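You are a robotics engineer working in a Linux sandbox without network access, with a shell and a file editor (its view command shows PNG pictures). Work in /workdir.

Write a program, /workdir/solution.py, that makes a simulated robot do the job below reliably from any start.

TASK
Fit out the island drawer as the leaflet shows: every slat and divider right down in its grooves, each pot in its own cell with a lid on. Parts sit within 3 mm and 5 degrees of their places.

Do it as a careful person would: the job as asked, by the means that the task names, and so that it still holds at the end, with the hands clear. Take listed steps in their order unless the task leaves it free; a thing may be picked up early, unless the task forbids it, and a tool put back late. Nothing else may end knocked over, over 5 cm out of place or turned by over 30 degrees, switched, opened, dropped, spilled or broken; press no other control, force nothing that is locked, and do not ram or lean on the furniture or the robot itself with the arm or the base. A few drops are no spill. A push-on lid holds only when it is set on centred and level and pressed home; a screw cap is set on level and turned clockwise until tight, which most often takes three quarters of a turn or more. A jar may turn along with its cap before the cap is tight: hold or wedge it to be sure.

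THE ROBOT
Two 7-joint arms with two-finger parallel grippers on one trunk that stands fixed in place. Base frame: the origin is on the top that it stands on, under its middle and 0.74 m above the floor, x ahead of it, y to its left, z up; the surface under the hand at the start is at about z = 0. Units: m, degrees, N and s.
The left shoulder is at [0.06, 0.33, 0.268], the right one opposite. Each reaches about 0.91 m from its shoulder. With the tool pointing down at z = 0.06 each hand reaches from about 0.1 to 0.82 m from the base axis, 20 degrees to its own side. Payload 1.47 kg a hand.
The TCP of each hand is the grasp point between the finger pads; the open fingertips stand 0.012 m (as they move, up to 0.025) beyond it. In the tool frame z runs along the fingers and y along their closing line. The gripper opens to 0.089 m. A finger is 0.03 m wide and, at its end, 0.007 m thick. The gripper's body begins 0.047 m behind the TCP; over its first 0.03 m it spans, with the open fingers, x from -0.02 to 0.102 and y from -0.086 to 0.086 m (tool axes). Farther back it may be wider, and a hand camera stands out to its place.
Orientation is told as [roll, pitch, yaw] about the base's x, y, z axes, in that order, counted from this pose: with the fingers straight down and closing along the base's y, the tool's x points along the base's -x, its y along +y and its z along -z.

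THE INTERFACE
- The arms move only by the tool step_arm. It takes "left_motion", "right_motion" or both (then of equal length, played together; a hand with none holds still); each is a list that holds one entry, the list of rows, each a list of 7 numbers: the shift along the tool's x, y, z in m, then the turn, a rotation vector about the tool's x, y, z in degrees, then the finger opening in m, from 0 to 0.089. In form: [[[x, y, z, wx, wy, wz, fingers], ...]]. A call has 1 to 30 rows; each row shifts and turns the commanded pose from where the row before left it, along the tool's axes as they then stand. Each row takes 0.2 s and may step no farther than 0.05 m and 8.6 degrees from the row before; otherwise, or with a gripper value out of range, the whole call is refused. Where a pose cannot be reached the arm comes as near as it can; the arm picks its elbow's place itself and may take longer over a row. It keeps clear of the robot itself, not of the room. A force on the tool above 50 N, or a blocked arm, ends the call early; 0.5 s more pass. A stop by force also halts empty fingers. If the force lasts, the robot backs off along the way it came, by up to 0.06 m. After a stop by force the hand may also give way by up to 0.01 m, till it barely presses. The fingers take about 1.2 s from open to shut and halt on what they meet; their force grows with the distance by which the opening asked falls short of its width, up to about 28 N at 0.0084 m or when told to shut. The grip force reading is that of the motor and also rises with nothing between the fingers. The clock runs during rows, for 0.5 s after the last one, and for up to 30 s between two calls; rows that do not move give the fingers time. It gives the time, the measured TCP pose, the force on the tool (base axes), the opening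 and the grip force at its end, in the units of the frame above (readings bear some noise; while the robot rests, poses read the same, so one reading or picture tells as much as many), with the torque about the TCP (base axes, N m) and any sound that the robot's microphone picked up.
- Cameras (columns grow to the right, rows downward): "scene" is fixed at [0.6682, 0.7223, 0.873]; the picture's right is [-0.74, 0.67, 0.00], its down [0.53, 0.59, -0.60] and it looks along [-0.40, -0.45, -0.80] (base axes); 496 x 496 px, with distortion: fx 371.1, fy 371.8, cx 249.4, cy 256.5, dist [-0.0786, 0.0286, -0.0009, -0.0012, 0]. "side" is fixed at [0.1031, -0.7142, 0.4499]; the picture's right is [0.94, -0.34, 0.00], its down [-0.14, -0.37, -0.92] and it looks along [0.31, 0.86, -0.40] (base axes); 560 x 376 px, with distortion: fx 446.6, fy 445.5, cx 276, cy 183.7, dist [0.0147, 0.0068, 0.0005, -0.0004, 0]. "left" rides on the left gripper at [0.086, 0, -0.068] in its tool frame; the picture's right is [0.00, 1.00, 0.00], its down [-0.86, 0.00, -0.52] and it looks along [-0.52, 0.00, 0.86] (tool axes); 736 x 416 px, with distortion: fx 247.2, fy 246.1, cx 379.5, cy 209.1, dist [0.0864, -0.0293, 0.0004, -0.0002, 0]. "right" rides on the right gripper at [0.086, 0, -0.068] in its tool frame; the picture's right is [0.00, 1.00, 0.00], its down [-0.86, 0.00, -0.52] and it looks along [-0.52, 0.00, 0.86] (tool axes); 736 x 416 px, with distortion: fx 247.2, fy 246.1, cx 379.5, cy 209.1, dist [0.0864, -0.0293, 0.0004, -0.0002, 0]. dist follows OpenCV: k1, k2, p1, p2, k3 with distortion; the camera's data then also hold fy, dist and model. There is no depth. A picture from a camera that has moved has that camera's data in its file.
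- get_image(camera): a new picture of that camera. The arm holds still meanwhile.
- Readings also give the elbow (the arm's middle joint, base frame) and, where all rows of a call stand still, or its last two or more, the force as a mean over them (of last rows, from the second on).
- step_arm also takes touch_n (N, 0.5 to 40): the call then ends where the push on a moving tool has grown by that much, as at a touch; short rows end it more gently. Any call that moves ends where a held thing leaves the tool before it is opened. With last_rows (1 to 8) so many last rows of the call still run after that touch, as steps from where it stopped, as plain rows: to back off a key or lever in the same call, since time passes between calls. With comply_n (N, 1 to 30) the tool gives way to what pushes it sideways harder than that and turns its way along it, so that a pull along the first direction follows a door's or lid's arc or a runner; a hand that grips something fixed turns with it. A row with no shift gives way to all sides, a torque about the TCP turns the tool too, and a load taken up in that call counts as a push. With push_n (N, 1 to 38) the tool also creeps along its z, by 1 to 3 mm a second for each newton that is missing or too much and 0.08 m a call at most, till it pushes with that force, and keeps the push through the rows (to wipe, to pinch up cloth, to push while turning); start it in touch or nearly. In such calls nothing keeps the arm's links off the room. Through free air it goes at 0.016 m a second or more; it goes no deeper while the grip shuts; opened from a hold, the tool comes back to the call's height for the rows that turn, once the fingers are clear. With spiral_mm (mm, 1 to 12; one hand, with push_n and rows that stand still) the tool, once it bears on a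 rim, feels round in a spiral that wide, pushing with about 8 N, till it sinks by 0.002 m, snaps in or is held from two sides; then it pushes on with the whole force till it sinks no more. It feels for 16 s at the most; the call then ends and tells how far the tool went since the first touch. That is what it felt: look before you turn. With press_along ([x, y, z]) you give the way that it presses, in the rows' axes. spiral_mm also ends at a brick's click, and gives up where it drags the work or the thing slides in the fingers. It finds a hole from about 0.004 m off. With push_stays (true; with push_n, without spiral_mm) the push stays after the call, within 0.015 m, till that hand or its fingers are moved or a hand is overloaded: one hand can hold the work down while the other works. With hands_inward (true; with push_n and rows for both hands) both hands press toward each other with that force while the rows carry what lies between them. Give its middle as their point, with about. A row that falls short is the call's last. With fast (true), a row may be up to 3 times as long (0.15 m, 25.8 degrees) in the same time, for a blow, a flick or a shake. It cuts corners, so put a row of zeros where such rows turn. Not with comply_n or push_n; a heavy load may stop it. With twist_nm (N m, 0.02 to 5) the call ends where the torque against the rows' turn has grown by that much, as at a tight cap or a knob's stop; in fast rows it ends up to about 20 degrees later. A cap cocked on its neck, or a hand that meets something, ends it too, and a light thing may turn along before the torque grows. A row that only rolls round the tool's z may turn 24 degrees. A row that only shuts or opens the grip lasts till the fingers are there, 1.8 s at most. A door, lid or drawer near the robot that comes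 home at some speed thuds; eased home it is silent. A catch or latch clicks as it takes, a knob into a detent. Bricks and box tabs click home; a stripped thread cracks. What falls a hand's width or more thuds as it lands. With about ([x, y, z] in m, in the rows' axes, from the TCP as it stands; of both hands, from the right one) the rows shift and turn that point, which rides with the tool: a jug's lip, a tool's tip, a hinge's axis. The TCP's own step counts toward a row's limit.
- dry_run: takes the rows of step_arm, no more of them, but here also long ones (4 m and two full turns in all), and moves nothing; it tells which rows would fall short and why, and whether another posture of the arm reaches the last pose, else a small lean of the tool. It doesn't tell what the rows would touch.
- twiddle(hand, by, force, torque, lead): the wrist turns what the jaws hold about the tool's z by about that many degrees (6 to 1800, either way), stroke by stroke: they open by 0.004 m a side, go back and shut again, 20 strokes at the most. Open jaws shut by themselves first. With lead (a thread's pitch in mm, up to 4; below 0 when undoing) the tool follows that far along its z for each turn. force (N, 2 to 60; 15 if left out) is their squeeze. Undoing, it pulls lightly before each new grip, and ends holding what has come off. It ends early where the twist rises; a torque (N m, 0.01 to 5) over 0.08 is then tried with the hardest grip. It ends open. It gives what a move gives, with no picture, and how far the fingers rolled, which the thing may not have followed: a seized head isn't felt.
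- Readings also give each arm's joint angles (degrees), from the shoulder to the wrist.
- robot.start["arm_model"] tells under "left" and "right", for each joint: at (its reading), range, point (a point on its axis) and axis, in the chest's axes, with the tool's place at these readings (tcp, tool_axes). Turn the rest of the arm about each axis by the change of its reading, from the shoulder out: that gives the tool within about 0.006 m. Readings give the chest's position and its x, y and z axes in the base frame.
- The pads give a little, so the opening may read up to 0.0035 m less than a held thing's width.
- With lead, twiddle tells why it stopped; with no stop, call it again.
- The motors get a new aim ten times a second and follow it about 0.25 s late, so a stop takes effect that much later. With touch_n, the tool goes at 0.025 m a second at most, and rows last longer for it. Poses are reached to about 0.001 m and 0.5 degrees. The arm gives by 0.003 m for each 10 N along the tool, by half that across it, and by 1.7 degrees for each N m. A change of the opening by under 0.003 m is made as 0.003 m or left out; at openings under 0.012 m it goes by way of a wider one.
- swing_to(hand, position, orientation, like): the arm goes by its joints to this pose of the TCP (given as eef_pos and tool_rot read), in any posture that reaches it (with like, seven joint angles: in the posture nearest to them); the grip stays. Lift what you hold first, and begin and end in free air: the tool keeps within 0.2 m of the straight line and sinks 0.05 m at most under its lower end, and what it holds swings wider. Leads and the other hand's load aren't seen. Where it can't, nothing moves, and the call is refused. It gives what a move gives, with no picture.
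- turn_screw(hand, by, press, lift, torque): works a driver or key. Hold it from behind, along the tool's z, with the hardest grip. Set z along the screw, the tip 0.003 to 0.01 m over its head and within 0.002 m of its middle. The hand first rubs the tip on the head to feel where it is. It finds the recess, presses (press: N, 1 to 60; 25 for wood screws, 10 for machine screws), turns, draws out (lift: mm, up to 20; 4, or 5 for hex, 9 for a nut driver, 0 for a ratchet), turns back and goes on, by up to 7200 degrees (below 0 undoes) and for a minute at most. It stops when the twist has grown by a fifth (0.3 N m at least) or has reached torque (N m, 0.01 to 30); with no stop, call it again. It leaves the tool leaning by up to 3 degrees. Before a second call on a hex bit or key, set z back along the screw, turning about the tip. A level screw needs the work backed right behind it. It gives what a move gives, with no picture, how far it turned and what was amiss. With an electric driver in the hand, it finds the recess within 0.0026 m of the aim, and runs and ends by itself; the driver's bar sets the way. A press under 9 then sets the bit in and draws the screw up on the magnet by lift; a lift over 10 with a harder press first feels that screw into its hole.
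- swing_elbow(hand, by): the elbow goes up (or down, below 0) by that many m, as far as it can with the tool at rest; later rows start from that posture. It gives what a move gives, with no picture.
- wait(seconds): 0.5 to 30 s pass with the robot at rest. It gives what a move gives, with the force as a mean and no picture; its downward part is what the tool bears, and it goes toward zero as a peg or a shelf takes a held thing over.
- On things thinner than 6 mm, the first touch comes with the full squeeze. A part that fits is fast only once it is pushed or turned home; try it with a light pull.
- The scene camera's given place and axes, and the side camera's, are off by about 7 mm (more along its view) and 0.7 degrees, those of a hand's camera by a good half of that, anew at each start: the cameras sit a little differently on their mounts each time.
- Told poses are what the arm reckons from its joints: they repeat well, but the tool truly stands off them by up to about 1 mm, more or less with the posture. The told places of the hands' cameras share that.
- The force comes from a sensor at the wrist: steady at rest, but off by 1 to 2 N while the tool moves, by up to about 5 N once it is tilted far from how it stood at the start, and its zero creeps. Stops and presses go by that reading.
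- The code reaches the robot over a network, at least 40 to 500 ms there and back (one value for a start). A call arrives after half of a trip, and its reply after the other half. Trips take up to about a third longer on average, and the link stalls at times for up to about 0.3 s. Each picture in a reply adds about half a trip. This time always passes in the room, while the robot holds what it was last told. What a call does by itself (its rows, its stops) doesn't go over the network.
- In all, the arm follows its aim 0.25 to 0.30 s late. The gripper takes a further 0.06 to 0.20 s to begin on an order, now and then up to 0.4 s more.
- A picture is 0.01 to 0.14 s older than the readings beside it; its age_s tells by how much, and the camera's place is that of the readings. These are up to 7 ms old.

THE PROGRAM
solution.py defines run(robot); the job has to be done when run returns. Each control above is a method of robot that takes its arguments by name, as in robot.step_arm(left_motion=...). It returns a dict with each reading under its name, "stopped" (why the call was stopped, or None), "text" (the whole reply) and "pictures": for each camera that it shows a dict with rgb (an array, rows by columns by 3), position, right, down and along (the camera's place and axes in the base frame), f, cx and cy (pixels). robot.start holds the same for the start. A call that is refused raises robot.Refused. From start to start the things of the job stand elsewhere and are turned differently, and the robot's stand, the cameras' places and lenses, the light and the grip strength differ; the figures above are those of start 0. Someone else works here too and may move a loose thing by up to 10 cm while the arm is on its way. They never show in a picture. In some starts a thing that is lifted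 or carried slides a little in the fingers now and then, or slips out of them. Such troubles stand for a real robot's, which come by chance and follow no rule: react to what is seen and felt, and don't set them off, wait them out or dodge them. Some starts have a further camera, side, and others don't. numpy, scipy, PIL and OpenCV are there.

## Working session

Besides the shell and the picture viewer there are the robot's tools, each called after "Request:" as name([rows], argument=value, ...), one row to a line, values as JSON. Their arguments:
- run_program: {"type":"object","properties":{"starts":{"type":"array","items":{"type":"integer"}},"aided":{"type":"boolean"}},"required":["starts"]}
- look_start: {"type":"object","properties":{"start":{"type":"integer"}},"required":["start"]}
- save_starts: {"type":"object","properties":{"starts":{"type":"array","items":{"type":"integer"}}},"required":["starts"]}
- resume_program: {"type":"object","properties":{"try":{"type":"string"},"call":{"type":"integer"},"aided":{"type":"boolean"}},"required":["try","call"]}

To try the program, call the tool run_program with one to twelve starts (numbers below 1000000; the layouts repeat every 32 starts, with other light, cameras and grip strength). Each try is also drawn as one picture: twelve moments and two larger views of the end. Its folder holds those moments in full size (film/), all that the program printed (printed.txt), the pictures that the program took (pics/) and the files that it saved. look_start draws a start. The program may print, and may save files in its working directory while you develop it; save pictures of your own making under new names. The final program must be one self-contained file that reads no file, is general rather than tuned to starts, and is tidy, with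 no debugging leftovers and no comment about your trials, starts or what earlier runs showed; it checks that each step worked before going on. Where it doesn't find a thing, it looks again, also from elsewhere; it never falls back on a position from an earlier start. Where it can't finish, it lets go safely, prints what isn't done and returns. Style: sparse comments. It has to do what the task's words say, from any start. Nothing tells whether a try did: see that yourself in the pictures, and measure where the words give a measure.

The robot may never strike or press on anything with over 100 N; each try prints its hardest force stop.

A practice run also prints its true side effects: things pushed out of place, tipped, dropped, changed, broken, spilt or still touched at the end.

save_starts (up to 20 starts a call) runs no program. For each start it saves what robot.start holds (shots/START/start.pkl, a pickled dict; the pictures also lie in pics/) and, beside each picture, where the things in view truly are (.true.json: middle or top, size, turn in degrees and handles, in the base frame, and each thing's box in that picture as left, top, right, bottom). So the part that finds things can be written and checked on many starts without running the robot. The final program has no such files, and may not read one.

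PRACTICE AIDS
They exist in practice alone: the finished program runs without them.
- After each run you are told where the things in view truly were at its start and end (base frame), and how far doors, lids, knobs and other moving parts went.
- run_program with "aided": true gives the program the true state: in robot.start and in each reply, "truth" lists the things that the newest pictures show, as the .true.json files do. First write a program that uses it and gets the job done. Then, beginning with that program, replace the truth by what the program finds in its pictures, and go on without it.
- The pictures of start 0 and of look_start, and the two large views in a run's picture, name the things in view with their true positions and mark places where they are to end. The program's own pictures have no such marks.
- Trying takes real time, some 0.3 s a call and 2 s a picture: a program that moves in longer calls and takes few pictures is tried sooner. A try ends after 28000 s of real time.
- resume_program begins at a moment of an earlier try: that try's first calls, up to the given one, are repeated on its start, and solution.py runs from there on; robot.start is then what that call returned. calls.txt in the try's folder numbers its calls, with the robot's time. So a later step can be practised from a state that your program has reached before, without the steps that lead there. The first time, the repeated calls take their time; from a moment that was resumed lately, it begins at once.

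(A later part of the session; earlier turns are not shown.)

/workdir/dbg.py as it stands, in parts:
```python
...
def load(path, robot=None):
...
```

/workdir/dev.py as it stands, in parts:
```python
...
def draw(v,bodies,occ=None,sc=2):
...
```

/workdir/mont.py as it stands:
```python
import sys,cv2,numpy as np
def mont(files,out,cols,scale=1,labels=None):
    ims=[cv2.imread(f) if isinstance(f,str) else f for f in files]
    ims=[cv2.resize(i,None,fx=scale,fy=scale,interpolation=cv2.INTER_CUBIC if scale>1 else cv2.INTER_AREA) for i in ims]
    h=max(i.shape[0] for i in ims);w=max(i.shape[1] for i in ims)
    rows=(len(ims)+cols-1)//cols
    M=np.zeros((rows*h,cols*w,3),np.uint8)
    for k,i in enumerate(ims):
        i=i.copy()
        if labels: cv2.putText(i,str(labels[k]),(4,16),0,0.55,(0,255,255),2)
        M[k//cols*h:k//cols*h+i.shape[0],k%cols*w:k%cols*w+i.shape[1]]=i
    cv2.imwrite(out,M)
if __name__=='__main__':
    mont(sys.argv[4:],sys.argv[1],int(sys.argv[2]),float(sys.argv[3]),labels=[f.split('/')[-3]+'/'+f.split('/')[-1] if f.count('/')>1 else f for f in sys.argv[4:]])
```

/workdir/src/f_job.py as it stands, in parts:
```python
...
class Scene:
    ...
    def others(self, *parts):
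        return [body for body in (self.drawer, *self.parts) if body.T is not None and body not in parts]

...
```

```bash
cd /workdir && cat dbg.py dev.py sum.py build.py raw.sh; ls runs | tail -12; ls runs/011_start8 | head -30; nproc
```

```text
# ---- debugging harness (not part of the final program)
import pickle, time, traceback, copy, sys, os, io
np.set_printoptions(suppress=True, precision=2, linewidth=200)
STATE = dict(calls=0, clock=0, t0=time.time(), n=0, truth=None, pics=0)
def show(T): return np.round(np.r_[T[:3,3]*1e3, Rotation.from_matrix(T[:3,:3]).as_euler('xyz', degrees=True)], 2)
def fmt(x):
    if isinstance(x, np.ndarray): return '[' + ' '.join(f'{v:.2f}'.rstrip('0').rstrip('.') if abs(v) < 10 else f'{v:.1f}' for v in x.ravel()) + ']'
    if isinstance(x, float): return f'{x:.4g}'
    return str(x)
def note(*a):
    with open('log.txt', 'a') as f: print(f"{STATE['calls']}", *map(fmt, a), file=f)
SHAPES = dict(DRAWER=DRAWER, CROSS=CROSS, SLAT=SLAT, DIVIDER=DIVIDER, POT=POT, LID=LID)
def _make(name): return object.__new__(globals()[name])
class Pk(pickle.Pickler):
    def persistent_id(s, o):
        if isinstance(o, Shape): return [k for k, v in SHAPES.items() if v is o][0]
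        if isinstance(o, Spy): return 'robot'
        if o is _make: return 'make'
        if o is _tuple: return 'tuple'
    def reducer_override(s, o):
        if type(o).__name__ in ('Grip', 'Plan'): return _tuple, (type(o).__name__, tuple(o))
        if type(o).__name__ in ('Job', 'Hand', 'Chain', 'Camera', 'View', 'Body', 'Place', 'Plan', 'Scene', 'Feed', 'Grasp'):
            d = dict(o.__dict__)
            if isinstance(o, View):
                for k in ('image', 'maps', 'clear'): d.pop(k, None)
                d['rgb'] = None
            return _make, (type(o).__name__,), d
        return NotImplemented
def load(path, robot=None):
    made = []
    def make(name): made.append(_make(name)); return made[-1]
    class U(pickle.Unpickler):
        def persistent_load(s, k): return robot if k == 'robot' else make if k == 'make' else _tuple if k == 'tuple' else SHAPES[k]
    r = U(open(path, 'rb')).load()
    import glob, json
    for v in made:
        if isinstance(v, View):
            for f in glob.glob(os.path.dirname(path) + '/pics/*.json') + sorted(glob.glob(os.path.dirname(os.path.dirname(path)) + '/*_' + os.path.basename(os.path.dirname(path)).split('_')[1] + '/pics/*.json'))[::-1]:
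                j = json.load(open(f))
                if (j.get('position'), j.get('age_s')) == v.tag: break
            else: raise KeyError(v.tag)
            v.rgb = cv2.imread(f[:-4] + 'png')[:, :, ::-1].copy(); v.develop()
    return r
def truth(b):
    if not STATE['truth'] or b.T is None: return ''
    key = b.name.split()[0]
    c = [t for t in STATE['truth'] if key in t['name'] and 'centre' in t]
    if not c: return ''
    t = min(c, key=lambda t: norm(t['centre'] - b.T[:3, 3]))
    return 'true' + fmt(np.round((t['centre'] - b.T[:3, 3]) * 1e3, 1))
def _tuple(name, v): return globals()[name](*v)
def keep(tag, **d):
    Pk(open(f"k{STATE['calls']:04d}_{tag}.pkl", 'wb')).dump(d)
def checkpoint(job, index):
    keep(f'cp{index}', job=job)
    note('-- checkpoint', index, 'clock', STATE['clock'], 'real', int(time.time() - STATE['t0']), 'cpu', int(time.process_time()))
_vi = View.__init__
def _view_init(s, *a):
    _vi(s, *a); s.tag = ([float(x) for x in a[0]['position']], a[0].get('age_s'))
View.__init__ = _view_init
class Spy:
    def __init__(s, r): s.r = r; s.start = r.start; s.Refused = r.Refused
    def __getattr__(s, name):
        def call(**k):
            STATE['calls'] += 1
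            try: o = getattr(s.r, name)(**k)
            except s.r.Refused as e:
                note('REFUSED', name, str(e)[:200]); raise
            STATE['clock'] = o.get('clock', STATE['clock'])
            if name == 'get_image' and 'truth' in o: STATE['truth'] = o['truth']
            with open('raw.txt', 'a') as f: print('###', STATE['calls'], name, {a: (np.round(np.sum(b[0], 0)[:6], 4).tolist(), len(b[0]), b[0][-1][6]) if 'motion' in a else b for a, b in k.items()}, '\n', o.get('text'), file=f)
            if o.get('stopped') and 'as much as was asked' not in o['stopped']: note('STOP', o['stopped'][:160])
            snd = [l for l in (o.get('text') or '').split('\n') if 'sound' in l.lower() or 'heard' in l.lower()]
            if snd: note('SOUND', snd)
            return o
        return call
_run = run
def run(robot):
    robot = Spy(robot)
    try:
        if RESUME:
            STATE['calls'] = int(os.path.basename(RESUME)[1:5])
            job = load(RESUME, robot)['job']
            (experiment if 'experiment' in globals() else Job.do)(job)
        else: _run(robot)
    except Exception:
        note('CRASH', traceback.format_exc())
    note('END clock', STATE['clock'], 'real', int(time.time() - STATE['t0']), 'cpu', int(time.process_time()))
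import glob,pickle,time,sys
import numpy as np
np.set_printoptions(suppress=True,precision=2,linewidth=170)
for f in sorted(glob.glob('/workdir/src/*.py')): exec(compile(open(f).read(),f,'exec'))
exec(compile(open('/workdir/dbg.py').read(),'dbg.py','exec'))
def note(*a): print(*map(fmt,a))
from mont import mont
def dataset(s):
    d=pickle.load(open(f'runs/006_start{s}/views.pkl','rb'));cams={k:Camera() for k in('left','right')}
    V=[View(p,cams[p['side']],p['gap']) for p in d['views']]
    parts=[]
    for t in d['truth']:
        n=t['name'];sh,col={'cross':(CROSS,'oak'),'grooved':(SLAT,'oak'),'walnut':(DIVIDER,'walnut'),'oak':(LID,'oak')}.get(n.split()[0],(POT,n.split()[0]))
        parts.append(Body(n,sh,col,pose(*t['centre'],yaw=t['yaw'])))
    dr=Body('drawer',DRAWER,'pale',pose(parts[4].T[0,3]+.11,.25,0))
    return V,cams,parts,dr
def show(T): return np.r_[T[:3,3]*1e3,Rotation.from_matrix(T[:3,:3]).as_euler('xyz',degrees=True)]
def draw(v,bodies,occ=None,sc=2):
    im=cv2.resize(np.clip(v.image,0,255).astype(np.uint8)[:,:,::-1],None,fx=sc,fy=sc,interpolation=cv2.INTER_CUBIC)
    im[cv2.resize((~v.clear).astype(np.uint8),None,fx=sc,fy=sc)>0,0]=90
    for b in bodies:
        if b.T is None: continue
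        P,_,n,off,c=v.match(b,[o for o in (bodies if occ is None else occ) if o is not b and o.T is not None],2)
        for q,o,k in zip(v.project(apply(b.T,P)),off,c):
            cv2.circle(im,tuple(np.round(((q+.5)*sc-.5)*16).astype(int).tolist()),8,(0,255,0) if abs(o)<1 and k>.3 else (0,0,255),-1,cv2.LINE_AA,4)
    return im
S=[2,3,8,9,16,22,23,24,25,31]
def calibrated(s):
    V,cams,parts,dr=dataset(s)
    for side,vs in(('left',V[8:13]),('right',V[13:])):
        d=dr.at(dr.T.copy())
        fit(d,vs,[],(8,5,3,2,1.5,1.5),spread((10,10,.5),(.05,.05,2)),spread(.1,.02),spread(4,.5))
        cams[side].calibrated=True
        fl=apply(d.T,lattice((-.08,-.1,FLOOR),(.08,.1,FLOOR),.01))
        cams[side].gain*=175/np.mean([np.median(v.image[v.index(v.project(fl[v.shows(fl,[])]))],axis=0) for v in vs],0)
    for v in V: v.develop()
    return V,cams,parts,dr
def err(b,parts):
    c=[p for p in parts if p.shape is b.shape and p.colour==b.colour]
    t=min(c,key=lambda p:norm(p.T[:3,3]-b.T[:3,3]));e=show(inv(t.T)@b.T)
    if b.shape.round: e[5]=0
    if b.shape is DIVIDER: e[5]=(e[5]+90)%180-90
    return e
import json
def pic(path,cam=None,gap=0.089):
    p=json.load(open(path+'.json'));p['rgb']=cv2.imread(path+'.png')[:,:,::-1]
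    return View(p,cam or Camera(),gap)
def runviews(d,job,side,a,b):
    cam=[h.camera for h in job.hands if h.side==side][0]
    return [pic(f[:-5],cam) for f in sorted(glob.glob(f'{d}/pics/*_{side}.json'),key=lambda f:int(f.split('/')[-1].split('_')[0]))[a:b]]
def cp(d,tag): return load(sorted(glob.glob(f'runs/{d}/k*_{tag}.pkl'))[0])
import sys,glob,re
for d in sorted(glob.glob(f'runs/{sys.argv[1]}_*'),key=lambda d:int(d.split('start')[1])):
    L=open(d+'/log.txt').read().split('\n');out=[];cur=''
    for i,l in enumerate(L):
        w=l.split()
        if len(w)<2: continue
        if w[1]=='==': cur=w[2]
        if w[1] in('SETBACK','REFUSED','STOP','SOUND','RESTAGE','HANDOVER'): out.append(f'{w[0]}#{cur} '+' '.join(w[2:] if w[1] in('SETBACK','STOP') else w[1:])[:(95 if 'slipped' in l else 45)])
        if w[1]=='placed' and w[2]=='False': out.append(f'{w[0]}#{cur} '+' '.join(w[1:]))
        if w[1]=='inhand':
            v=[float(x) for x in re.search(r'\[(.*?)\]',l)[1].split()]
            if abs(v[2])>2.2 or abs(v[4])>1 or abs(v[0])>1.5 or float(w[2])<.55: out.append(f'{w[0]}#{cur} slid {w[2]} {v[0]},{v[2]},{v[4]} '+' '.join(re.findall(r'true\[.*?\]',l)))
        if w[1]=='END': out.append((L[i-2][:70]+' ' if 'CRASH' in ''.join(L) else 'OK ')+' '.join(w[2:]))
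    print(d[9:],f"works {sum(' work ' in l for l in L)}:",' | '.join(o for o in out if 'held thing' not in o))
import glob,sys,re
src=''.join(open(f).read() for f in sorted(glob.glob('/workdir/src/*.py')))
a=sys.argv[1:]
if a and a[0]=='final':
    src=''.join(l for l in src.splitlines(True) if not l.rstrip().endswith('#dbg'))
else:
    src+=open('/workdir/dbg.py').read()+f"RESUME={('/workdir/'+a[0] if a else None)!r}\n"
    if len(a)>1: src+=open(a[1]).read()
compile(src,'solution.py','exec')
open('/workdir/solution.py','w').write(src)
print(len(src.splitlines()),'lines')
#!/bin/bash
# raw.sh run call side
awk -v n=$2 '/^###/{p=($2==n)} p' runs/$1/raw.txt | grep -v -e "^chest" -e "^$( [ $3 = left ] && echo right || echo left)_" | cut -c1-500
010_start4
010_start5
010_start6
010_start7
011_start22
011_start23
011_start3
011_start31
011_start4
011_start5
011_start8
011_start9
calls.txt
film
film.png
k0054_survey.pkl
k0067_cp0.pkl
k0067_survey.pkl
k0082_inhand.pkl
k0103_cp1.pkl
k0103_placed.pkl
k0118_inhand.pkl
k0139_cp2.pkl
k0139_placed.pkl
k0152_inhand.pkl
k0173_cp3.pkl
k0173_placed.pkl
k0186_inhand.pkl
k0207_cp4.pkl
k0207_placed.pkl
k0220_inhand.pkl
k0239_cp5.pkl
k0239_placed.pkl
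k0253_inhand.pkl
k0274_cp6.pkl
k0274_placed.pkl
k0287_inhand.pkl
k0308_cp7.pkl
k0308_placed.pkl
k0321_inhand.pkl
k0348_cp8.pkl
k0348_placed.pkl
2
```

```bash
cd /workdir && ls runs/011_start8 | grep -v pkl; cat runs/011_start8/printed.txt | head -40; grep -n "found\|junk\|== \|placed" runs/011_start8/log.txt | cut -c1-150
```

```text
calls.txt
film
film.png
log.txt
pics
printed.txt
raw.txt
solution.py
3:54 found cross slat True 0.86 [293.1 578.1 24.0 2.36 -0.07 -0.23] true[-0.1 -1.1 1]
4:54 found grooved slat True 0.89 [330.2 485.1 24.2 -0.4 -0.01 -0.06] true[-0.2 -0.1 0.8]
5:54 found grooved slat True 0.89 [330.2 623.4 24.3 0.64 -0.04 -0.03] true[-0.2 -0.4 0.7]
6:54 found grooved slat True 0.88 [330.1 530.5 24.0 1.94 0.17 179.9] true[-0.1 0.5 1]
7:54   junk white pot True 0.09 [292.1 385.7 63.8 -0.17 -0.05 3.96] true[17.9 -382.7 -36.8]
8:54   junk white pot False 0.25 [352.9 383.5 52.8 -166.7 76.2 -75.9] true[-42.9 -380.5 -25.8]
9:54   junk lid False 0.33 [345.4 559.3 117.0 34.0 85.9 -58.3] true[134.6 -564.3 -104.0]
10:54   junk lid False 0.29 [265.0 618.8 63.2 -52.4 65.4 36.1] true[215.0 -623.8 -50.2]
11:54   junk lid False 0.28 [399.1 543.8 78.1 122.5 85.5 -148.1] true[80.9 -548.8 -65.1]
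12:54   junk lid False 0.2 [373.6 616.0 60.6 33.0 74.9 123.7] true[106.4 -621.0 -47.6]
13:67 found blue pot True 0.95 [395.5 -68.0 26.7 0.3 -0.28 0.89] true[-0.5 -1 0.3]
14:67 found white pot True 0.92 [311.1 4.87 26.7 0.65 -0.11 -5.61] true[-1.2 -1.9 0.3]
15:67 found red pot True 0.93 [396.6 8.07 26.9 0.5 -0.69 9.42] true[-1.6 -1.1 0.1]
16:67 found yellow pot True 0.86 [304.2 -74.5 26.4 0.65 0.02 10.7] true[-1.2 -1.5 0.5]
17:67 found divider True 0.86 [210.2 -150.6 24.2 0.11 0.14 179.6] true[-0.2 -2.4 -0.2]
18:67 found divider True 0.86 [210.9 -67.1 24.8 -0.42 0.07 -0.13] true[-0.9 -1.9 -0.8]
19:67 found divider True 0.84 [211.4 -25.0 25.0 -0.78 0.07 179.5] true[-1.4 -2 -1]
20:67 found divider True 0.83 [211.9 17.2 24.0 -1.04 0.12 179.4] true[-1.9 -2.3 -0]
21:67 found divider True 0.82 [211.0 -109.0 24.5 0.32 -0.02 179.5] true[-1 -2 -0.5]
22:67 found lid True 0.96 [400.9 -178.3 13.0 0.15 -0.08 10.5] true[0.1 -0.7 0]
23:67 found lid True 0.95 [481.6 -4.61 13.6 0.03 -0.06 2.1] true[-1.7 -0.4 -0.6]
24:67 found lid True 0.94 [307.8 -212.2 12.5 0.15 -0.18 3.76] true[0.2 -0.9 0.5]
25:67 found lid True 0.93 [535.2 -96.3 13.2 0.18 -0.23 -4.49] true[-55.2 91.3 -0.2]
27:67 == 0 cross slat left 1.3 [293.1 578.1 24.0 2.36 -0.07 -0.23] [0 0 21.4 0 0 0] 90
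42:103  placed True [-0.23 -0.43 -0.31 -0.52 -0.08 -0]
44:103 == 1 grooved slat left 1.1 [330.5 623.2 24.6 1.83 -0.17 0.07] [0 0 21.4 0 0 0] 0
58:139  placed True [-0.09 0.34 -0.53 0.16 -0.04 -0.02]
60:139 == 2 grooved slat left 1.7 [330.7 485.6 24.0 1.34 -0.01 -0.08] [0 0 21.4 0 0 180.0] 0
80:173  placed True [0.88 -0.7 0.25 -0.95 -0.02 -0.05]
82:173 == 3 grooved slat left 2.2 [330.6 530.4 24.6 -0.82 0.12 179.8] [0 0 21.4 0 0 180.0] 0
99:207  placed True [0.63 -0.54 -0.68 -0.18 0.06 -0.06]
101:207 == 4 divider left 3.2 [210.6 15.9 23.2 0.17 0.57 -179.4] [-10.2 0 24.0 0 24.0 180.0] -90
114:239  placed True [2.2 0.76 0.95 0.04 0.02 -0.1]
116:239 == 5 divider left 1 [211.0 -109.8 23.6 0.88 0.27 179.3] [0 0 26.2 0 0 180.0] 90
135:274  placed True [0.25 0.82 -0.69 0.38 -0.24 -0.42]
137:274 == 6 divider left 1.1 [210.2 -150.6 24.2 0.11 0.14 179.6] [0 0 26.2 0 0 0] 90
154:308  placed True [1.17 0.12 0.23 -0.15 -0.4 -0.2]
156:308 == 7 divider left 0.5 [329.6 369.9 29.4 0.17 0.17 89.0] [0 0 26.2 0 0 0] 90
175:348  placed True [-0.29 -0.29 1 -0.06 0.19 0.12]
177:348 == 8 divider left 1.3 [210.4 -26.8 23.1 1.13 0.34 -180.0] [0 0 26.2 0 0 180.0] 90
198:383  placed True [2.26 0.07 0.14 -0.45 0.48 0.1]
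200:383 == 9 blue pot left 1.8 [395.3 -69.1 25.7 0.54 -0.96 0.89] [0 0 36.4 0 0 90.0] 0
210:409  placed True [-0.18 -0.47 -0.1 0.07 -0.12 -0.05]
212:409 == 10 white pot left 1.3 [309.9 3.12 26.3 -0.65 -0.48 -5.61] [0 0 36.4 0 0 0] 180
230:435  placed True [0.18 0.1 -0.33 -0.26 -0.05 -0.06]
232:435 == 11 red pot left 1.4 [393.9 6.55 25.0 0.87 0.24 9.43] [0 0 36.4 0 0 180.0] 0
248:461  placed True [1.35 0.14 -0.46 0.21 -0.1 0.06]
250:461 == 12 yellow pot left 1.6 [301.9 -77.8 25.0 -0.36 0.27 10.7] [0 0 36.4 0 0 15.0] 0
256:486 found yellow pot True 0.96 [281.0 13.9 26.2 0.71 -0.32 9.53] true[-1 -0.9 0.8]
258:486 == 12 yellow pot left 1.3 [281.0 13.9 26.2 0.71 -0.32 9.53] [0 0 36.4 0 0 -165.0] 0
273:514  placed True [0.64 -1.24 -0.27 0.13 -0.02 0.03]
275:514 == 13 lid left 1.1 [480.2 -5.01 12.6 -0.06 -0.8 2.11] [0 0 25.8 0 0 60.0] 0
286:543  placed True [2.17 0.34 0.44 0.53 -0.29 0.11]
288:543 == 14 lid left 1.2 [307.5 -212.7 11.9 0.03 -0.17 3.76] [0 0 25.8 0 0 -165.0] 0
305:572  placed True [1.4 0.74 0.28 0.27 -0.3 0.18]
307:572 == 15 lid left 1.2 [400.5 -179.1 12.6 -1.22 -0.4 10.5] [0 0 25.8 0 0 -165.0] 0
323:600  placed True [-0.37 0.3 0.57 0.54 -0.15 -0.07]
325:600 == 16 lid right 1.2 [534.4 -95.9 12.8 -0.66 -0.65 -4.49] [0 0 25.8 0 0 180.0] 0
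338:630  placed True [0.96 1.63 0.03 0.43 -0.42 0.16]
```

View /workdir/runs/011_start8/film.png

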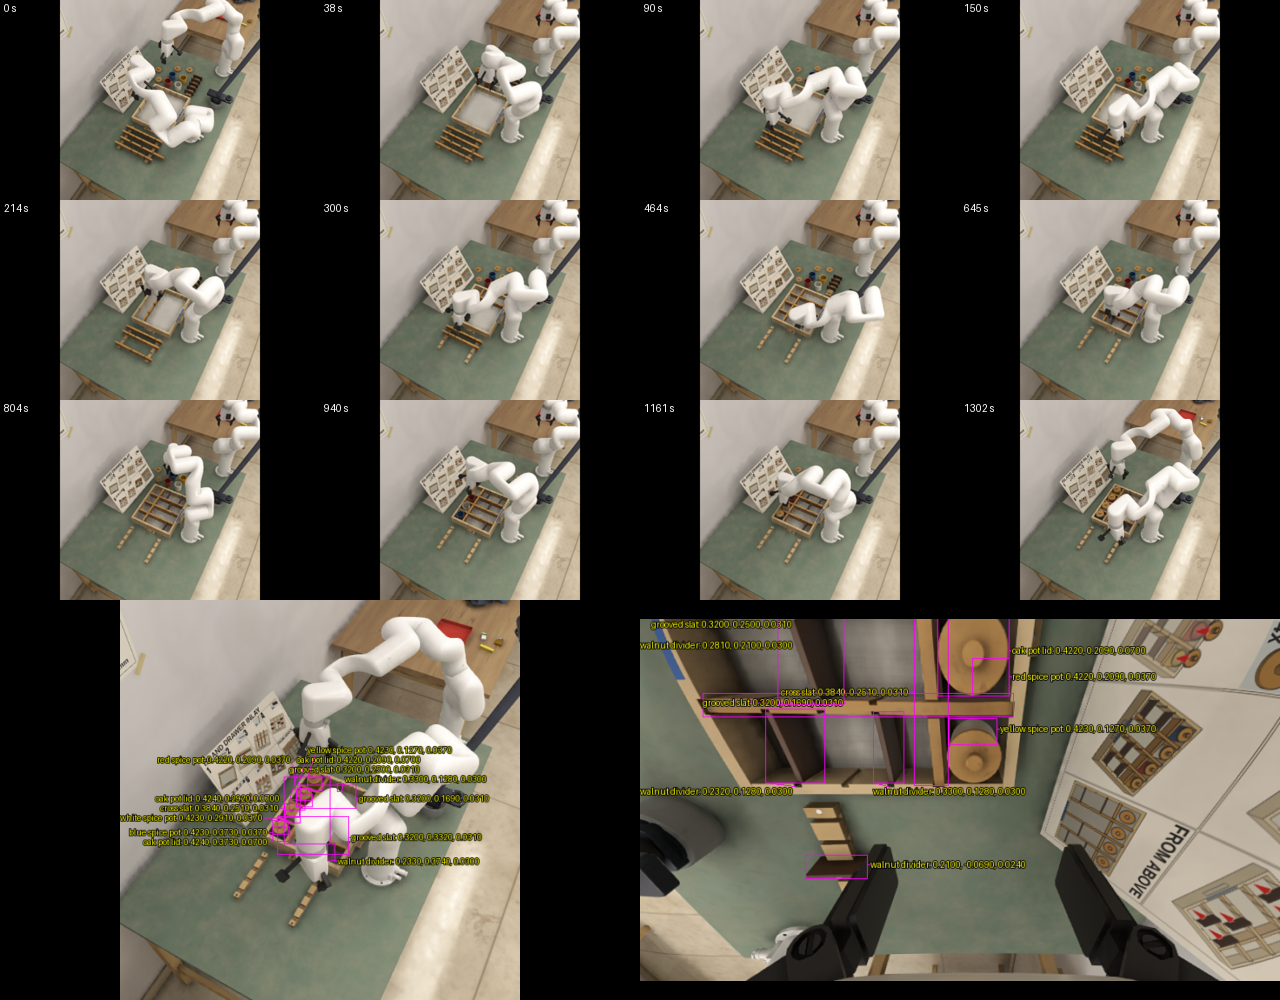

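```bash
cd /workdir && awk '$2=="==" && $3==12{p=1} p' runs/011_start9/log.txt | grep -v checkpoint | cut -c1-150 | head -90
```

```text
460 == 12 yellow pot left 1.5 [319.2 -112.9 25.7 0.81 0.22 -0.1] [0 0 36.4 0 0 0] 0
463  hover 0.96 [0.03 -1.05 -0.09 0 -0.01 -0] true[-0.2 -0.1 1.4]
466  hover 0.89 [0.09 -1.2 -0.2 0 -0.02 -0] true[-0.3 0.1 1.5]
469  grip 0.054 [-0.31 0.09 0.01]
473  inhand 0.74 [0.42 -0.32 -0.33 -0.03 -0.3 0] true[0.1 0 1.8] 0.054
476    seat 4 [-0.14 0.41 4.66 -0.12] [0.3 0.4 0.2 -0.06 0.06 0] [-0.5 -1]
486   review cross slat 0.88 [385.9 250.4 29.9 -6.56 -0.14 89.9] true[-2.9 -0.4 1]
486   review grooved slat 0.92 [320.3 168.2 29.5 0.37 0.11 -0.06] true[-0.3 -0.2 1.5]
486   review grooved slat 0.91 [321.1 250.9 29.7 -0.14 -0 -0.1] true[-0.1 0.1 1.3]
486   review divider 0.83 [330.4 125.6 27.6 -1.86 -0.24 89.7] true[-0.4 1.4 2.4]
486   review blue pot 0.86 [423.3 371.9 36.2 -0.3 0.25 0.07] true[-0.3 0.1 0.8]
486   review white pot 0.92 [423.1 290.6 36.3 -0.15 -0.4 89.6] true[-1.1 0.4 0.7]
486   review red pot 0.96 [423.8 208.9 35.7 -0.17 0.18 0.08] true[0.2 0.1 1.3]
486   review yellow pot 0.98 [422.2 128.1 35.9 0.07 -0.09 -0.24] true[-0.2 -0 1.1]
486   review lid 0.75 [522.4 38.1 12.1 0.26 -0.61 -19.2] true[0.6 -0.1 0.9]
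486  placed True [0.49 0.89 -0.83 0.07 -0.09 -0.12]
486 == 13 lid left 1.1 [522.4 38.1 12.1 0.26 -0.61 -19.2] [0 0 25.8 0 0 30.0] 0
489  hover 0.96 [0.62 0.3 -0.05 0 -0 -0] true[-0 -0.4 1]
492  hover 0.83 [0.58 0.21 -0.04 0 -0.01 -0] true[0 -0.3 1]
495  grip 0.0153 [0.15 -0.48 -0.04]
499  inhand 0.76 [-0.54 -0.16 -0.03 0.13 -0.59 -0] true[1 -0.5 0.5] 0.0153
503    seat 4 [0.26 0.32 -0.36 0.17] [-0.1 -0.1 0.7 0.02 0.01 0] [0 -0.38]
515   review cross slat 0.89 [385.4 250.7 30.4 -6.77 -0.08 89.9] true[-2.4 -0.7 0.6]
515   review grooved slat 0.99 [319.9 334.1 30.1 3.45 0.05 -0.17] true[0.1 -2.1 0.9]
515   review divider 0.85 [330.6 372.6 28.6 -1.7 -0.06 89.8] true[-0.6 1.4 1.4]
515   review white pot 0.94 [422.3 291.3 36.5 0.03 -0.1 89.6] true[0.7 -0.3 0.5]
515   review lid 0.93 [425.1 372.4 70.5 0.09 -0.62 0.05] true[-0.1 -0.4 -0.5]
515  placed True [1.83 0.47 0.76 0.09 -0.62 0.17]
515 == 14 lid left 1.2 [326.2 -227.2 12.2 -0.85 -0.13 -3.05] [0 0 25.8 0 0 0] 90
518  hover 0.92 [1.31 -0.71 -0.03 0 -0 -0] true[-0.5 -0.1 0.9]
521  hover 0.82 [1.36 -1.11 -0.08 0 -0 -0] true[-0.6 0.3 0.9]
524  grip 0.0155 [0.56 0.39 -0.09]
529  inhand 0.81 [-0.26 -0.25 0.86 0.01 -0.18 -0] true[-0.5 0.7 -0.9] 0.0155
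533    seat 4 [0.86 -0.13 0.71 -0.17] [0 0.1 0.1 0 0.01 0] [-0.6 -0]
545   review cross slat 0.74 [385.6 250.5 30.7 -6.52 -0.07 89.8] true[-2.6 -0.5 0.3]
545   review grooved slat 0.9 [320.2 333.0 29.8 0.71 0.16 -0.07] true[-0.2 -1 1.2]
545   review grooved slat 0.94 [320.6 251.3 29.8 0.36 0.11 -0.11] true[0.4 -1.3 1.2]
545   review divider 0.97 [282.2 212.1 29.4 -2.61 -0.18 89.6] true[-1.2 -4.1 0.6]
545   review divider 0.95 [233.7 374.6 29.2 -2.11 -0.71 89.2] true[-0.7 -0.7 0.8]
545   review divider 0.93 [331.1 374.0 28.5 -2.12 -0.04 89.7] true[-1.1 -0 1.5]
545   review blue pot 0.2 [424.8 372.2 39.8 -0.64 0.38 0.07] true[-0.7 -0.2 -2.8]
545   review red pot 0.97 [423.2 209.4 36.5 -0.11 0.45 0.08] true[0.8 -0.4 0.5]
545   review lid 0.81 [423.6 292.3 70.0 -0.25 -0.48 89.7] true[0.3 -0.3 -0]
545   review lid 0.79 [425.4 372.3 69.9 0.53 -0.49 0.05] true[-0.4 -0.3 0.1]
545  placed True [0.96 -1.36 0.32 -0.25 -0.48 -0.17]
545 == 15 lid left 0.8 [425.4 372.3 69.9 0.53 -0.49 0.05] [0 0 25.8 0 0 30.0] 0
548  hover 0.95 [-0.12 0.14 0.01 0 -0 -0] true[-0.3 -0.4 0.1]
551  hover 0.83 [-0.25 -0.01 0.04 0 -0.01 -0] true[-0.1 -0.3 0.1]
554  grip 0.0153 [-0.05 -0.67 0.65]
558  inhand 0.8 [0.14 -0.34 -0.14 -0.04 0.04 -0] true[0.7 1.1 -0.5] 0.0153
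562    seat 4 [0.28 -0.22 0.49 0.27] [-0.1 0.4 0.7 -0.06 0 0.01] [0 0]
574   review cross slat 0.88 [385.8 250.5 30.4 -6.08 -0.05 89.9] true[-2.8 -0.5 0.6]
574   review grooved slat 0.89 [320.7 332.7 29.9 0.17 -0.03 -0.15] true[-0.7 -0.7 1.1]
574   review grooved slat 0.91 [319.9 168.5 29.2 0.73 0.19 -0.11] true[0.1 -0.5 1.8]
574   review grooved slat 0.89 [321.1 251.1 29.7 0.09 0.13 -0.06] true[-0.1 -1.1 1.3]
574   review divider 0.96 [233.3 376.8 28.3 -2.43 -0.72 89.2] true[-0.3 -2.8 1.7]
574   review divider 0.89 [331.3 373.7 28.3 -2.22 0.06 90.0] true[-0.3 0.3 1.7]
574   review white pot 0.92 [424.0 291.8 39.0 -0.61 0.99 89.6] true[0 -0.8 -1.9]
574   review yellow pot 0.95 [422.1 128.5 36.4 0.12 -0.17 -0.24] true[-0.1 -0.5 0.6]
574   review lid 0.92 [425.7 209.5 70.5 -0.2 -0.87 0.06] true[0.3 -0.5 -0.5]
574  placed False [2.44 0.05 0.76 -0.2 -0.87 0.17]
574 == 15 lid left 0.8 [425.7 209.5 70.5 -0.2 -0.87 0.06] [0 0 25.8 0 0 0] 0
577  hover 0.94 [-0.16 0.22 0.01 0 -0 -0] true[0.5 -0.7 -0.5]
580  hover 0.81 [-0.25 0.07 -0.11 0 -0.01 -0] true[0.6 -0.6 -0.3]
583  grip 0.0153 [-0.27 0.34 0.48]
587  inhand 0.77 [0.17 -0.34 -0.19 0.02 0.23 0] true[1 0.2 -0.9] 0.0153
591    seat 4 [0.78 0.07 0.96 -0.02] [-0.6 0.3 0.4 -0.06 -0.1 0] [-0.3 1]
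603   review cross slat 0.87 [386.2 250.4 30.2 -7.21 -0.18 89.8] true[-3.2 -0.4 0.8]
603   review grooved slat 0.89 [320.9 332.6 30.2 0.27 -0.08 -0.21] true[-0.9 -0.6 0.8]
603   review grooved slat 0.93 [320.8 168.3 30.1 0.39 0.05 -0.14] true[-0.8 -0.3 0.9]
603   review grooved slat 0.95 [321.3 251.1 30.0 0.27 0.08 -0.06] true[-0.3 -1.1 1]
603   review divider 0.85 [330.7 125.3 27.7 -2.16 -0.14 89.3] true[0.3 0.7 2.3]
603   review divider 0.93 [331.3 375.1 27.8 -2.39 -0.34 89.8] true[-0.3 -1.1 2.2]
603   review white pot 0.9 [424.2 291.6 38.4 -0.23 0.23 89.6] true[-0.2 -0.6 -1.4]
603   review yellow pot 0.98 [422.1 128.5 36.2 0.19 -0.07 -0.24] true[-0.2 -0.5 0.8]
603   review lid 0.92 [424.0 292.5 70.0 -0.46 -0.12 89.7] true[-0 -0.5 0.1]
603   review lid 0.95 [425.5 209.5 69.9 0.09 -0.98 -0.14] true[-0.5 -0.5 0.1]
603  placed True [2.24 0.03 0.21 0.09 -0.98 -0.02]
603 == 16 lid right 1.2 [425.8 -208.1 12.9 0.16 -0.1 16.0] [0 0 25.8 0 0 0] 0
607  hover 0.9 [-0.42 -0.31 -0.11 0 0 0] true[0.6 0.4 0.2]
610  hover 0.81 [-0.43 -0.18 -0.13 0 -0 -0] true[0.6 0.3 0.2]
613  grip 0.0155 [0.28 -0.31 -0.95]
617  inhand 0.74 [-0.17 -0.36 0.46 -0.02 -0.13 0] true[0.8 0.3 -0.8] 0.0155
621    seat 4 [-0 0.58 0.86 -0.23] [-0.2 0.3 0.4 -0.03 -0.05 0] [-0.3 1]
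633   review cross slat 0.87 [385.2 250.3 30.9 -7.27 -0.29 90.3] true[-2.2 -0.3 0.1]
633   review grooved slat 0.87 [320.1 167.6 30.1 0.33 0.13 0.34] true[-0.1 0.4 0.9]
633   review grooved slat 0.91 [320.2 250.5 30.0 0.11 0.06 0.36] true[0.8 0.5 1]
633   review divider 0.83 [330.6 125.2 28.0 -2.58 -0.45 89.9] true[0.4 1.8 2]
633   review divider 0.82 [329.7 372.1 28.8 -2.33 -0.37 90.4] true[1.3 1.9 1.2]
633   review white pot 0.71 [422.9 291.1 38.8 -0.27 0.39 89.6] true[1.1 -0.1 -1.8]
```

```bash
cd /workdir && awk '$2=="==" && $3==4{p=1} p' runs/011_start4/log.txt | grep -v "checkpoint\|junk\|review" | cut -c1-150 | head -50
```

```text
234 == 4 divider left 3.3 [210.9 14.8 24.3 0.03 -0.03 -179.9] [-10.2 0 24.0 0 24.0 180.0] -90
237  hover 0.94 [1.31 -0.94 -0.01 -0 0 0.33] true[0.4 -0.7 -0.3]
240  hover 0.78 [1.62 -0.76 -0.05 -0.01 0 0.35] true[0.7 -0.6 -0.3]
243  grip 0.006 [-0.14 0.18 0.17]
247  inhand 0.81 [-0.03 0.76 -0.42 -0.06 0.02 0.09] true[0.8 1.2 -0.4] 0.006
249    enter 8 [1.08 -0.01 53.5 0.16] [-0.2 0.6 0.4 -0.06 -0.04 0] [-0.3 1]
250    enter 3 [-0.72 -0.3 48.8 0.16] [-0.4 -0.1 0.5 0.03 -0.04 0.01] [-0.2 -0.8]
251    enter -2 [0.18 0.24 44.2 0.2] [0.4 0 0.5 0 -0.05 -0.03] [-0.2 0.01]
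252    enter -4 [-0.32 0.35 42.3 0.12] [2.5 -1 1.7 0.04 -0.18 -0.07] [1 -1]
253    work 0.001 [0.07 -0.64 41.1 -0.12] [-0.4 -0.2 0.1 -0.01 -0.07 0.01] [-0.6 0.27]
254    enter -7 [-0.32 0.02 38.9 -0.16] [-0.3 -0.4 0 -0.04 -0.06 0.02] [-0.7 1]
257    seat 4 [-0.12 0.24 0 -0.06] [-0.5 0.2 0.5 -0.07 -0.05 0.01] [-0.2 1]
269  placed False [1.23 0.08 1.54 -0.5 0.05 -0.24]
269 == 4 divider left 2.8 [230.7 371.3 31.2 -0.5 0.05 -90.0] [-10.2 0 24.0 0 -24.0 0] -90
272  hover 0.95 [-0.27 -0.02 -0.03 -0 -0 0.3] true[0.4 2.4 -1.2]
275  hover 0.93 [0.39 0.24 0.07 0 -0 0.49] true[0.1 3.1 -1.3]
278  grip 0.006 [-0.16 -0.6 0.55]
282  inhand 0.91 [0.01 -0.13 -2.49 0.11 -0.03 0.14] true[-0.3 3.4 2] 0.006
284    enter 8 [0.43 0.1 53.1 0.12] [-0.3 -0.5 0.1 0.06 -0.04 0.01] [-0.6 -1]
285    enter 3 [-0.16 0.55 48.5 0.16] [0.4 -0.1 0.2 0 0.06 -0.03] [-0.5 -0.01]
286    enter -2 [-0.17 -0.4 44.6 0.12] [0.1 -0.3 0.1 0.05 0.01 -0.01] [-0.6 -1]
288    enter -4 [-0.07 -0.13 44.2 0.26] [0 -0.2 0.4 0.02 -0.01 -0.02] [-0.3 -0.53]
290    enter -7 [0.33 -0.05 43.7 0.16] [-0.1 -0.4 0.5 0.04 -0.01 0] [-0.2 -1]
294    seat 4 [0.53 0.15 43.4 0.16] [0.1 -0.1 0.4 0.01 0.02 -0.01] [-0.3 -0.27]
296    work 0.001 [0.88 -0.92 42.9 0.1] [2.1 -4 3.8 0.06 -0.07 -0.05] [3.1 -0.51]
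300    seat 8 [-0.63 -0.27 41.1 0.16] [1 -3 1.6 -0.06 -0.03 -0.05] [0.9 1]
302    work 0.001 [-0.33 -0.49 40.6 -0.2] [1.7 -3.4 1.3 -0.03 -0.06 -0.05] [0.6 0.81]
306    seat 14 [-1.11 -0.05 32.3 -0.14] [0.9 -0.8 1.7 0.07 0 -0.04] [1 -1]
308    work 0.001 [-1.8 0.41 31.9 0.33] [-0.6 0.7 3.6 0.13 0 0.03] [2.9 -1]
312  inhand 0.85 [0.01 -0.34 -0.08 0.01 -0.01 0.24] true[0.1 3.5 3.4] 0.006
314    enter 8 [-0.14 -0.32 53.6 0.01] [-0.2 -0.3 0.4 0.05 -0.01 0.01] [-0.3 -1]
315    enter 3 [-0.04 -0.52 48.7 0.01] [-0.2 0.2 -0.2 -0.05 -0.01 0.01] [-0.9 1]
316    enter -2 [-0.44 0.58 44.0 0.01] [-0.5 0.1 -0.2 -0.03 -0.07 0.03] [-0.9 0.81]
317    enter -4 [0.56 -0.23 41.9 0.01] [0 0 0.5 0.01 0 0.01] [-0.2 -0.27]
318    enter -7 [0.16 -0.03 38.0 0.01] [-0.3 0.1 0.6 0.02 -0.03 0.02] [-0.1 -0.53]
322    seat 4 [-0.24 0.38 34.3 0.01] [-0.3 0.2 0.3 -0.01 -0.03 0.02] [-0.4 0.27]
324    work 0.001 [0.08 -0.23 33.8 0.17] [-2.3 -1.6 5.3 0.16 0.02 0.08] [4.6 -0.93]
328    seat 8 [-0.38 0.23 20.6 0.15] [-0.4 -0.3 0.3 0.04 -0.05 0.03] [-0.4 -1]
330    work 0.001 [-0.59 -0.48 19.5 0.24] [-0.8 0.7 2.4 0.06 -0.03 0.04] [1.7 -0.94]
334    seat 14 [-0.74 -0.28 19.2 0.24] [0 -0.1 0 0 0 0.01] [-0.7 0]
336    work 0.001 [-1.1 -0.19 17.8 0.05] [-0.3 0.1 0.2 0 -0.05 0.03] [-0.5 0.01]
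340  inhand 0.42 [-0.02 -0.75 -2.44 -0.06 -0.02 0.18] true[0.8 3.1 10.2] 0.006
342    enter 8 [-0.29 0.4 53.5 0.03] [0.2 -0.5 0 0.07 0.02 -0.02] [-0.7 -1]
343    enter 3 [0.1 -0.4 48.5 0.03] [0.2 -0.1 0.3 0.04 0.03 -0.01] [-0.4 -1]
344    enter -2 [0.2 -0.12 43.9 -0.07] [-0.3 -0.3 0.1 0.06 -0.04 0.02] [-0.6 -1]
345    enter -4 [0 0 42.0 0.03] [0.1 0 0 0 0 -0.01] [-0.7 0]
346    enter -7 [-0.09 0.1 39.4 0.03] [0 -0.1 0 0.03 0 -0.01] [-0.7 -0.8]
350    seat 4 [0.46 -0.07 14.9 0.03] [-1.3 3.4 0.2 0.05 0.05 0] [-0.5 -1]
352    work 0.001 [0.52 -0.23 14.3 0.15] [-0.4 -0.6 0.6 0.01 0.03 0.01] [-0.1 -0.27]
356    seat 8 [0.96 -0.13 10.9 0.15] [-0.5 -0.5 0 0.02 -0.01 0.02] [-0.7 -0.53]
```

```bash
cd /workdir && grep -v "checkpoint\|junk\|review\|enter\|seat \|work" runs/011_start23/log.txt | grep -v "found [^gc]" | cut -c1-150 | head -40; cat > t11.py <<'E'
from dev import *
d=load(sorted(glob.glob('runs/011_start23/k*_survey.pkl'))[-1])
ims=[draw(v,d['job'].others(),sc=1) for v in d['views']]
cv2.imwrite('/tmp/a.png',np.vstack([np.hstack(ims[:2]),np.hstack((ims+ims)[2:4])]))
E
python3 t11.py
```

```text
22 cal left 6 [319.9 250.3 -0.37 0.01 0.04 -0.16] [0.78 -2.74 1.8 -0.06 -0.17 0.06] 0.9494
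41 cal right 6 [319.6 250.3 -0.02 0.03 0.04 -0.02] [1.56 -0.06 3.07 -0.08 0.21 -0.44] 0.9604
54 found cross slat True 0.8 [331.8 577.8 24.2 1.45 -0.01 -0.16] true[0.2 -0.8 0.8]
54 found grooved slat True 0.9 [329.8 530.5 24.2 2.16 -0 179.8] true[0.2 0.5 0.8]
54 found grooved slat True 0.89 [230.7 446.9 20.4 0.48 0.02 2.52] true[0.3 -0.9 0.6]
54 found grooved slat True 0.88 [330.2 623.4 24.5 0.73 0.11 -0.12] true[-0.2 -0.4 0.5]
67 == 0 cross slat left 1.8 [331.8 577.8 24.2 1.45 -0.01 -0.16] [0 0 21.4 0 0 0] 90
71  hover 0.93 [0.19 -0.63 0.03 -0 -0 -0.04] true[-0 -0.1 0.7]
74  hover 0.93 [0.19 -0.64 0.07 -0 -0.01 -0.02] true[-0 -0.1 0.7]
77  grip 0.0122 [0.41 -0.22 0.59]
82  inhand 0.82 [-0.52 -0.05 -2.41 0.06 1.18 -0.13] true[0.3 0.4 2.7] 0.0122
103  placed True [0.88 0.69 0.22 0.94 -0.11 -0.09]
103 == 1 grooved slat left 1.4 [330.9 623.3 24.9 1.57 -0.17 -0.4] [0 0 21.4 0 0 0] 0
106  hover 1 [-0.83 0.08 -0.17 -0 0 0.22] true[-0 -0.4 0.3]
109  hover 0.94 [-0.72 -0.15 -0.52 -0 0.02 0.23] true[-0.1 -0.2 0.7]
112  grip 0.0122 [0.04 0.22 -0.18]
118  inhand 0.98 [0.72 0.25 -0.28 -0.02 0.02 -0.12] true[-0.6 -0.8 0.7] 0.0122
139  placed True [0.12 -0.17 -0.72 -0.09 0.16 0.02]
139 == 2 grooved slat left 2.5 [330.7 531.4 24.6 -1.11 0 179.8] [0 0 21.4 0 0 0] 0
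142  hover 0.97 [0.98 0.12 -0.06 -0 -0 0.07] true[0.2 -0.3 0.4]
145  hover 0.97 [0.9 0.16 -0.34 -0 -0 0.06] true[0.2 -0.2 0.7]
148  grip 0.0122 [-0.33 0.24 0.98]
152  inhand 0.99 [0.2 0.18 -0.61 -0.01 0.07 -0.08] true[-0.2 -0.5 1.2] 0.0122
173  placed True [-0.51 0.79 -0.63 0.18 0.03 -0.01]
173 == 3 grooved slat left 4.9 [230.7 446.9 20.4 0.48 0.02 2.52] [20.0 0 21.4 0 0 180.0] 0
176  hover 0.98 [0.1 -0.78 -0.08 0 0 0.01] true[0.1 -0.1 0.7]
179  hover 0.99 [-0.03 -0.79 -0.25 0 0.01 -0] true[0.3 -0.1 0.8]
182 SETBACK the fingers met something [251.0 446.9 91.9 179.9 -0.1 2.4] true[0.3 -0.1 0.8]
196 found grooved slat True 0.91 [231.2 446.2 20.3 -0.13 -0.02 2.53] true[-0.2 -0.2 0.7]
196 == 3 grooved slat left 6.2 [231.2 446.2 20.3 -0.13 -0.02 2.53] [40.0 0 21.4 0 0 180.0] 0
199  hover 0.98 [-0.31 -0.02 -0.08 -0 -0 -0.02] true[0.2 -0.2 0.8]
202  hover 0.99 [-0.24 0.07 -0.14 -0 0 -0.02] true[0.1 -0.3 0.9]
205 SETBACK the fingers met something [269.7 447.3 91.6 179.7 -0.2 2.9] true[0.1 -0.3 0.9]
219 found grooved slat True 0.9 [230.9 446.0 20.4 -0.28 -0.07 2.53] true[0.1 -0 0.6]
219 == 3 grooved slat left 8.6 [230.9 446.0 20.4 -0.28 -0.07 2.53] [20.0 0 21.4 0 0 180.0] 0
222  hover 0.98 [-0.29 0.1 -0.06 -0 0 -0.03] true[0.4 -0.1 0.7]
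225  hover 1 [-0.28 0.05 -0.27 -0 0.01 -0.03] true[0.3 -0.1 0.9]
228 SETBACK the fingers met something [250.1 446.6 91.3 179.8 -0.5 2.6] true[0.3 -0.1 0.9]
242 found grooved slat True 0.91 [231.0 446.1 20.2 -0.02 0.03 2.53] true[0 -0.1 0.8]
242 == 3 grooved slat left 10.6 [231.0 446.1 20.2 -0.02 0.03 2.53] [5.28 -0 31.8 0 -12.0 180.0] 0
```

```bash
cd /workdir && awk '$2=="==" && $3==0{p=1} p' runs/011_start22/log.txt | grep -v "checkpoint\|junk\|review" | cut -c1-130 | head -36; for k in "slat" "divider" "pot" "lid"; do echo $k; cat runs/011_*/log.txt | awk -v k=$k '$2=="=="{p=($4==k||$5==k)} p&&$2=="inhand"{print $3}' | sort -n | tr '\n' ' '; echo; done
```

```text
67 == 0 cross slat left 1.1 [382.0 577.8 23.9 -2.39 0.16 -180.0] [0 0 21.4 0 0 0] 90
71  hover 0.94 [0.98 0.95 -0.27 -0 0.01 0.02] true[1 0.1 1.3]
74  hover 0.91 [0.87 1.14 -0.51 -0 0 -0] true[0.8 0.3 1.6]
77  grip 0.0121 [0.44 0.18 0.73]
81  inhand 0.76 [0.72 0.07 -0.13 -0.01 0.22 -0.01] true[-0.2 -1.7 1.4] 0.0121
83    enter 8 [0.49 -0.53 53.2 0.19] [0.2 0.1 0.2 0 0.01 -0.01] [0.08 0]
84    enter 3 [0.59 -0.43 48.8 0.19] [-0.2 0.3 -0.1 -0.03 -0.04 -0.01] [0.07 -0.19]
85    enter -2 [-0.38 0.37 43.9 0.09] [0.5 0 0.5 0.05 0 -0.03] [0.39 0.31]
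86    enter -4 [-0.31 0.1 41.9 -0.01] [-0.2 0.6 1.6 -0.23 0.03 -0.05] [1.49 -0.95]
87    work 0.001 [-0.34 -0.46 41.0 0.29] [-0.1 0.1 -0.1 -0.01 -0.03 0] [-0 -0.06]
88    enter -7 [-0.02 -0.07 39.3 0.29] [-0.3 0.6 1.6 -0.26 0 -0.05] [1.61 -1]
89    work 0.001 [-0.24 0.4 39.5 0.19] [0.4 -0.1 0.2 0.01 0 -0.05] [0.12 0.06]
93    seat 4 [-0.31 0.03 21.6 0.09] [-0.4 -0.1 1.2 0 0.01 -0.01] [0.5 0]
95    work 0.001 [0.12 0.96 21.6 -0.11] [0.4 -0.7 4.6 -0.12 0.08 -0.16] [3.9 -0.19]
99    seat 8 [0.12 0.67 21.8 0.09] [-0.1 -0.1 0.6 -0.12 0.02 -0.03] [0.69 -0.74]
101    work 0.001 [-0.08 0.96 21.6 -0.01] [0.3 -0.4 4.3 0.07 -0.01 0] [3.6 0.12]
105    seat 14 [-0.38 1.16 21.1 -0.01] [0.4 -0.1 0.1 0.06 -0.03 -0.06] [0.26 0.37]
107    work 0.001 [0.52 1.26 21.2 -0.11] [-0.3 -1.1 5 -0.09 0.01 -0.11] [4.3 -0.13]
111  inhand 0.43 [0.14 -0.92 -3.77 0.03 0.29 0.26] true[-1.3 -0.3 6] 0.0121
113    enter 8 [0.07 0.37 53.8 0.18] [-0.1 -0.1 0.1 0 -0.02 0] [0.04 -0]
114    enter 3 [-0.23 -0.83 49.0 0.18] [-0.1 -0.1 0.2 0 -0.02 0] [0.08 -0]
115    enter -2 [-0.75 -0.67 44.6 0.08] [0.3 -2.7 1.4 0.14 -0.01 -0.05] [1.08 0.8]
116    work 0.001 [-0.27 0.45 43.9 -0.12] [0 -0.2 0.2 0.03 -0.01 0] [0.19 0.19]
117    enter -4 [-0.17 -0.15 42.0 -0.12] [-0.1 -0.2 0.3 0.03 -0.01 0] [0.23 0.19]
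118    enter -7 [0.39 -0.45 38.7 -0.02] [-0.3 -0.4 0.1 0.05 -0.02 0.02] [0.23 0.31]
122    seat 4 [0.12 -0.19 17.2 -0.12] [-0.1 0.1 1.2 0.16 0.03 0.06] [1.07 0.92]
124    work 0.001 [0.22 0.21 17.2 -0.02] [0.3 -0.4 4.2 0.14 0.02 0.12] [3.5 0.25]
128    seat 8 [0.06 0.11 17.2 -0.12] [-0.1 -0.1 0.8 -0.09 -0.02 -0.03] [0.65 -0.56]
130    work 0.001 [0.26 0.33 17.1 -0.02] [0.9 -0.4 4.3 0.31 0.01 0.14] [3.6 0.53]
134    seat 14 [0.41 -0.03 16.9 -0.02] [-0.4 -0.4 1.1 -0.16 -0.01 -0.05] [1.03 -0.96]
136    work 0.001 [-0.04 0.37 16.9 -0.02] [0 -1.3 4.4 -0.11 0.02 -0.04] [3.7 -0.18]
140  inhand 0.49 [-1.95 0.34 7.13 -0 0.93 -0.28] true[0.1 2.2 -4.7] 0.0121
142    enter 8 [0.47 0.61 52.4 -0.09] [0.7 0 0.2 0.11 -0.07 -0.13] [0.49 0.68]
143    enter 3 [-0.03 0.11 49.3 0.01] [0.4 -0.8 0.7 0.09 -0.04 -0.09] [0.61 0.56]
144    work 0.001 [-0.03 -0.34 49.2 0.1] [-0.3 -1.2 0.5 0.05 -0.04 0.01] [0.39 0.31]
145    enter -2 [-0.58 0.65 44.6 -0.1] [0.5 -2.4 1.3 0.15 -0.01 -0.08] [1.08 0.86]
slat
0.43 0.49 0.53 0.64 0.74 0.76 0.77 0.81 0.82 0.85 0.85 0.88 0.9 0.91 0.92 0.92 0.93 0.94 0.95 0.95 0.95 0.96 0.96 0.96 0.96 0.97 0.97 0.97 0.98 0.98 0.98 0.99 0.99 0.99 0.99 0.99 
divider
0.42 0.44 0.5 0.65 0.7 0.71 0.75 0.76 0.77 0.78 0.79 0.8 0.81 0.83 0.85 0.87 0.87 0.88 0.88 0.9 0.9 0.9 0.91 0.91 0.91 0.91 0.91 0.91 0.92 0.92 0.93 0.93 0.94 0.94 0.96 0.97 
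pot
0.55 0.58 0.6 0.6 0.63 0.65 0.66 0.71 0.72 0.73 0.73 0.74 0.74 0.74 0.74 0.75 0.76 0.76 0.8 0.8 0.82 0.85 0.86 0.87 
lid
0.46 0.46 0.5 0.57 0.59 0.6 0.66 0.69 0.71 0.72 0.73 0.74 0.74 0.75 0.75 0.76 0.76 0.76 0.76 0.76 0.77 0.77 0.78 0.78 0.79 0.79 0.8 0.8 0.81 
```

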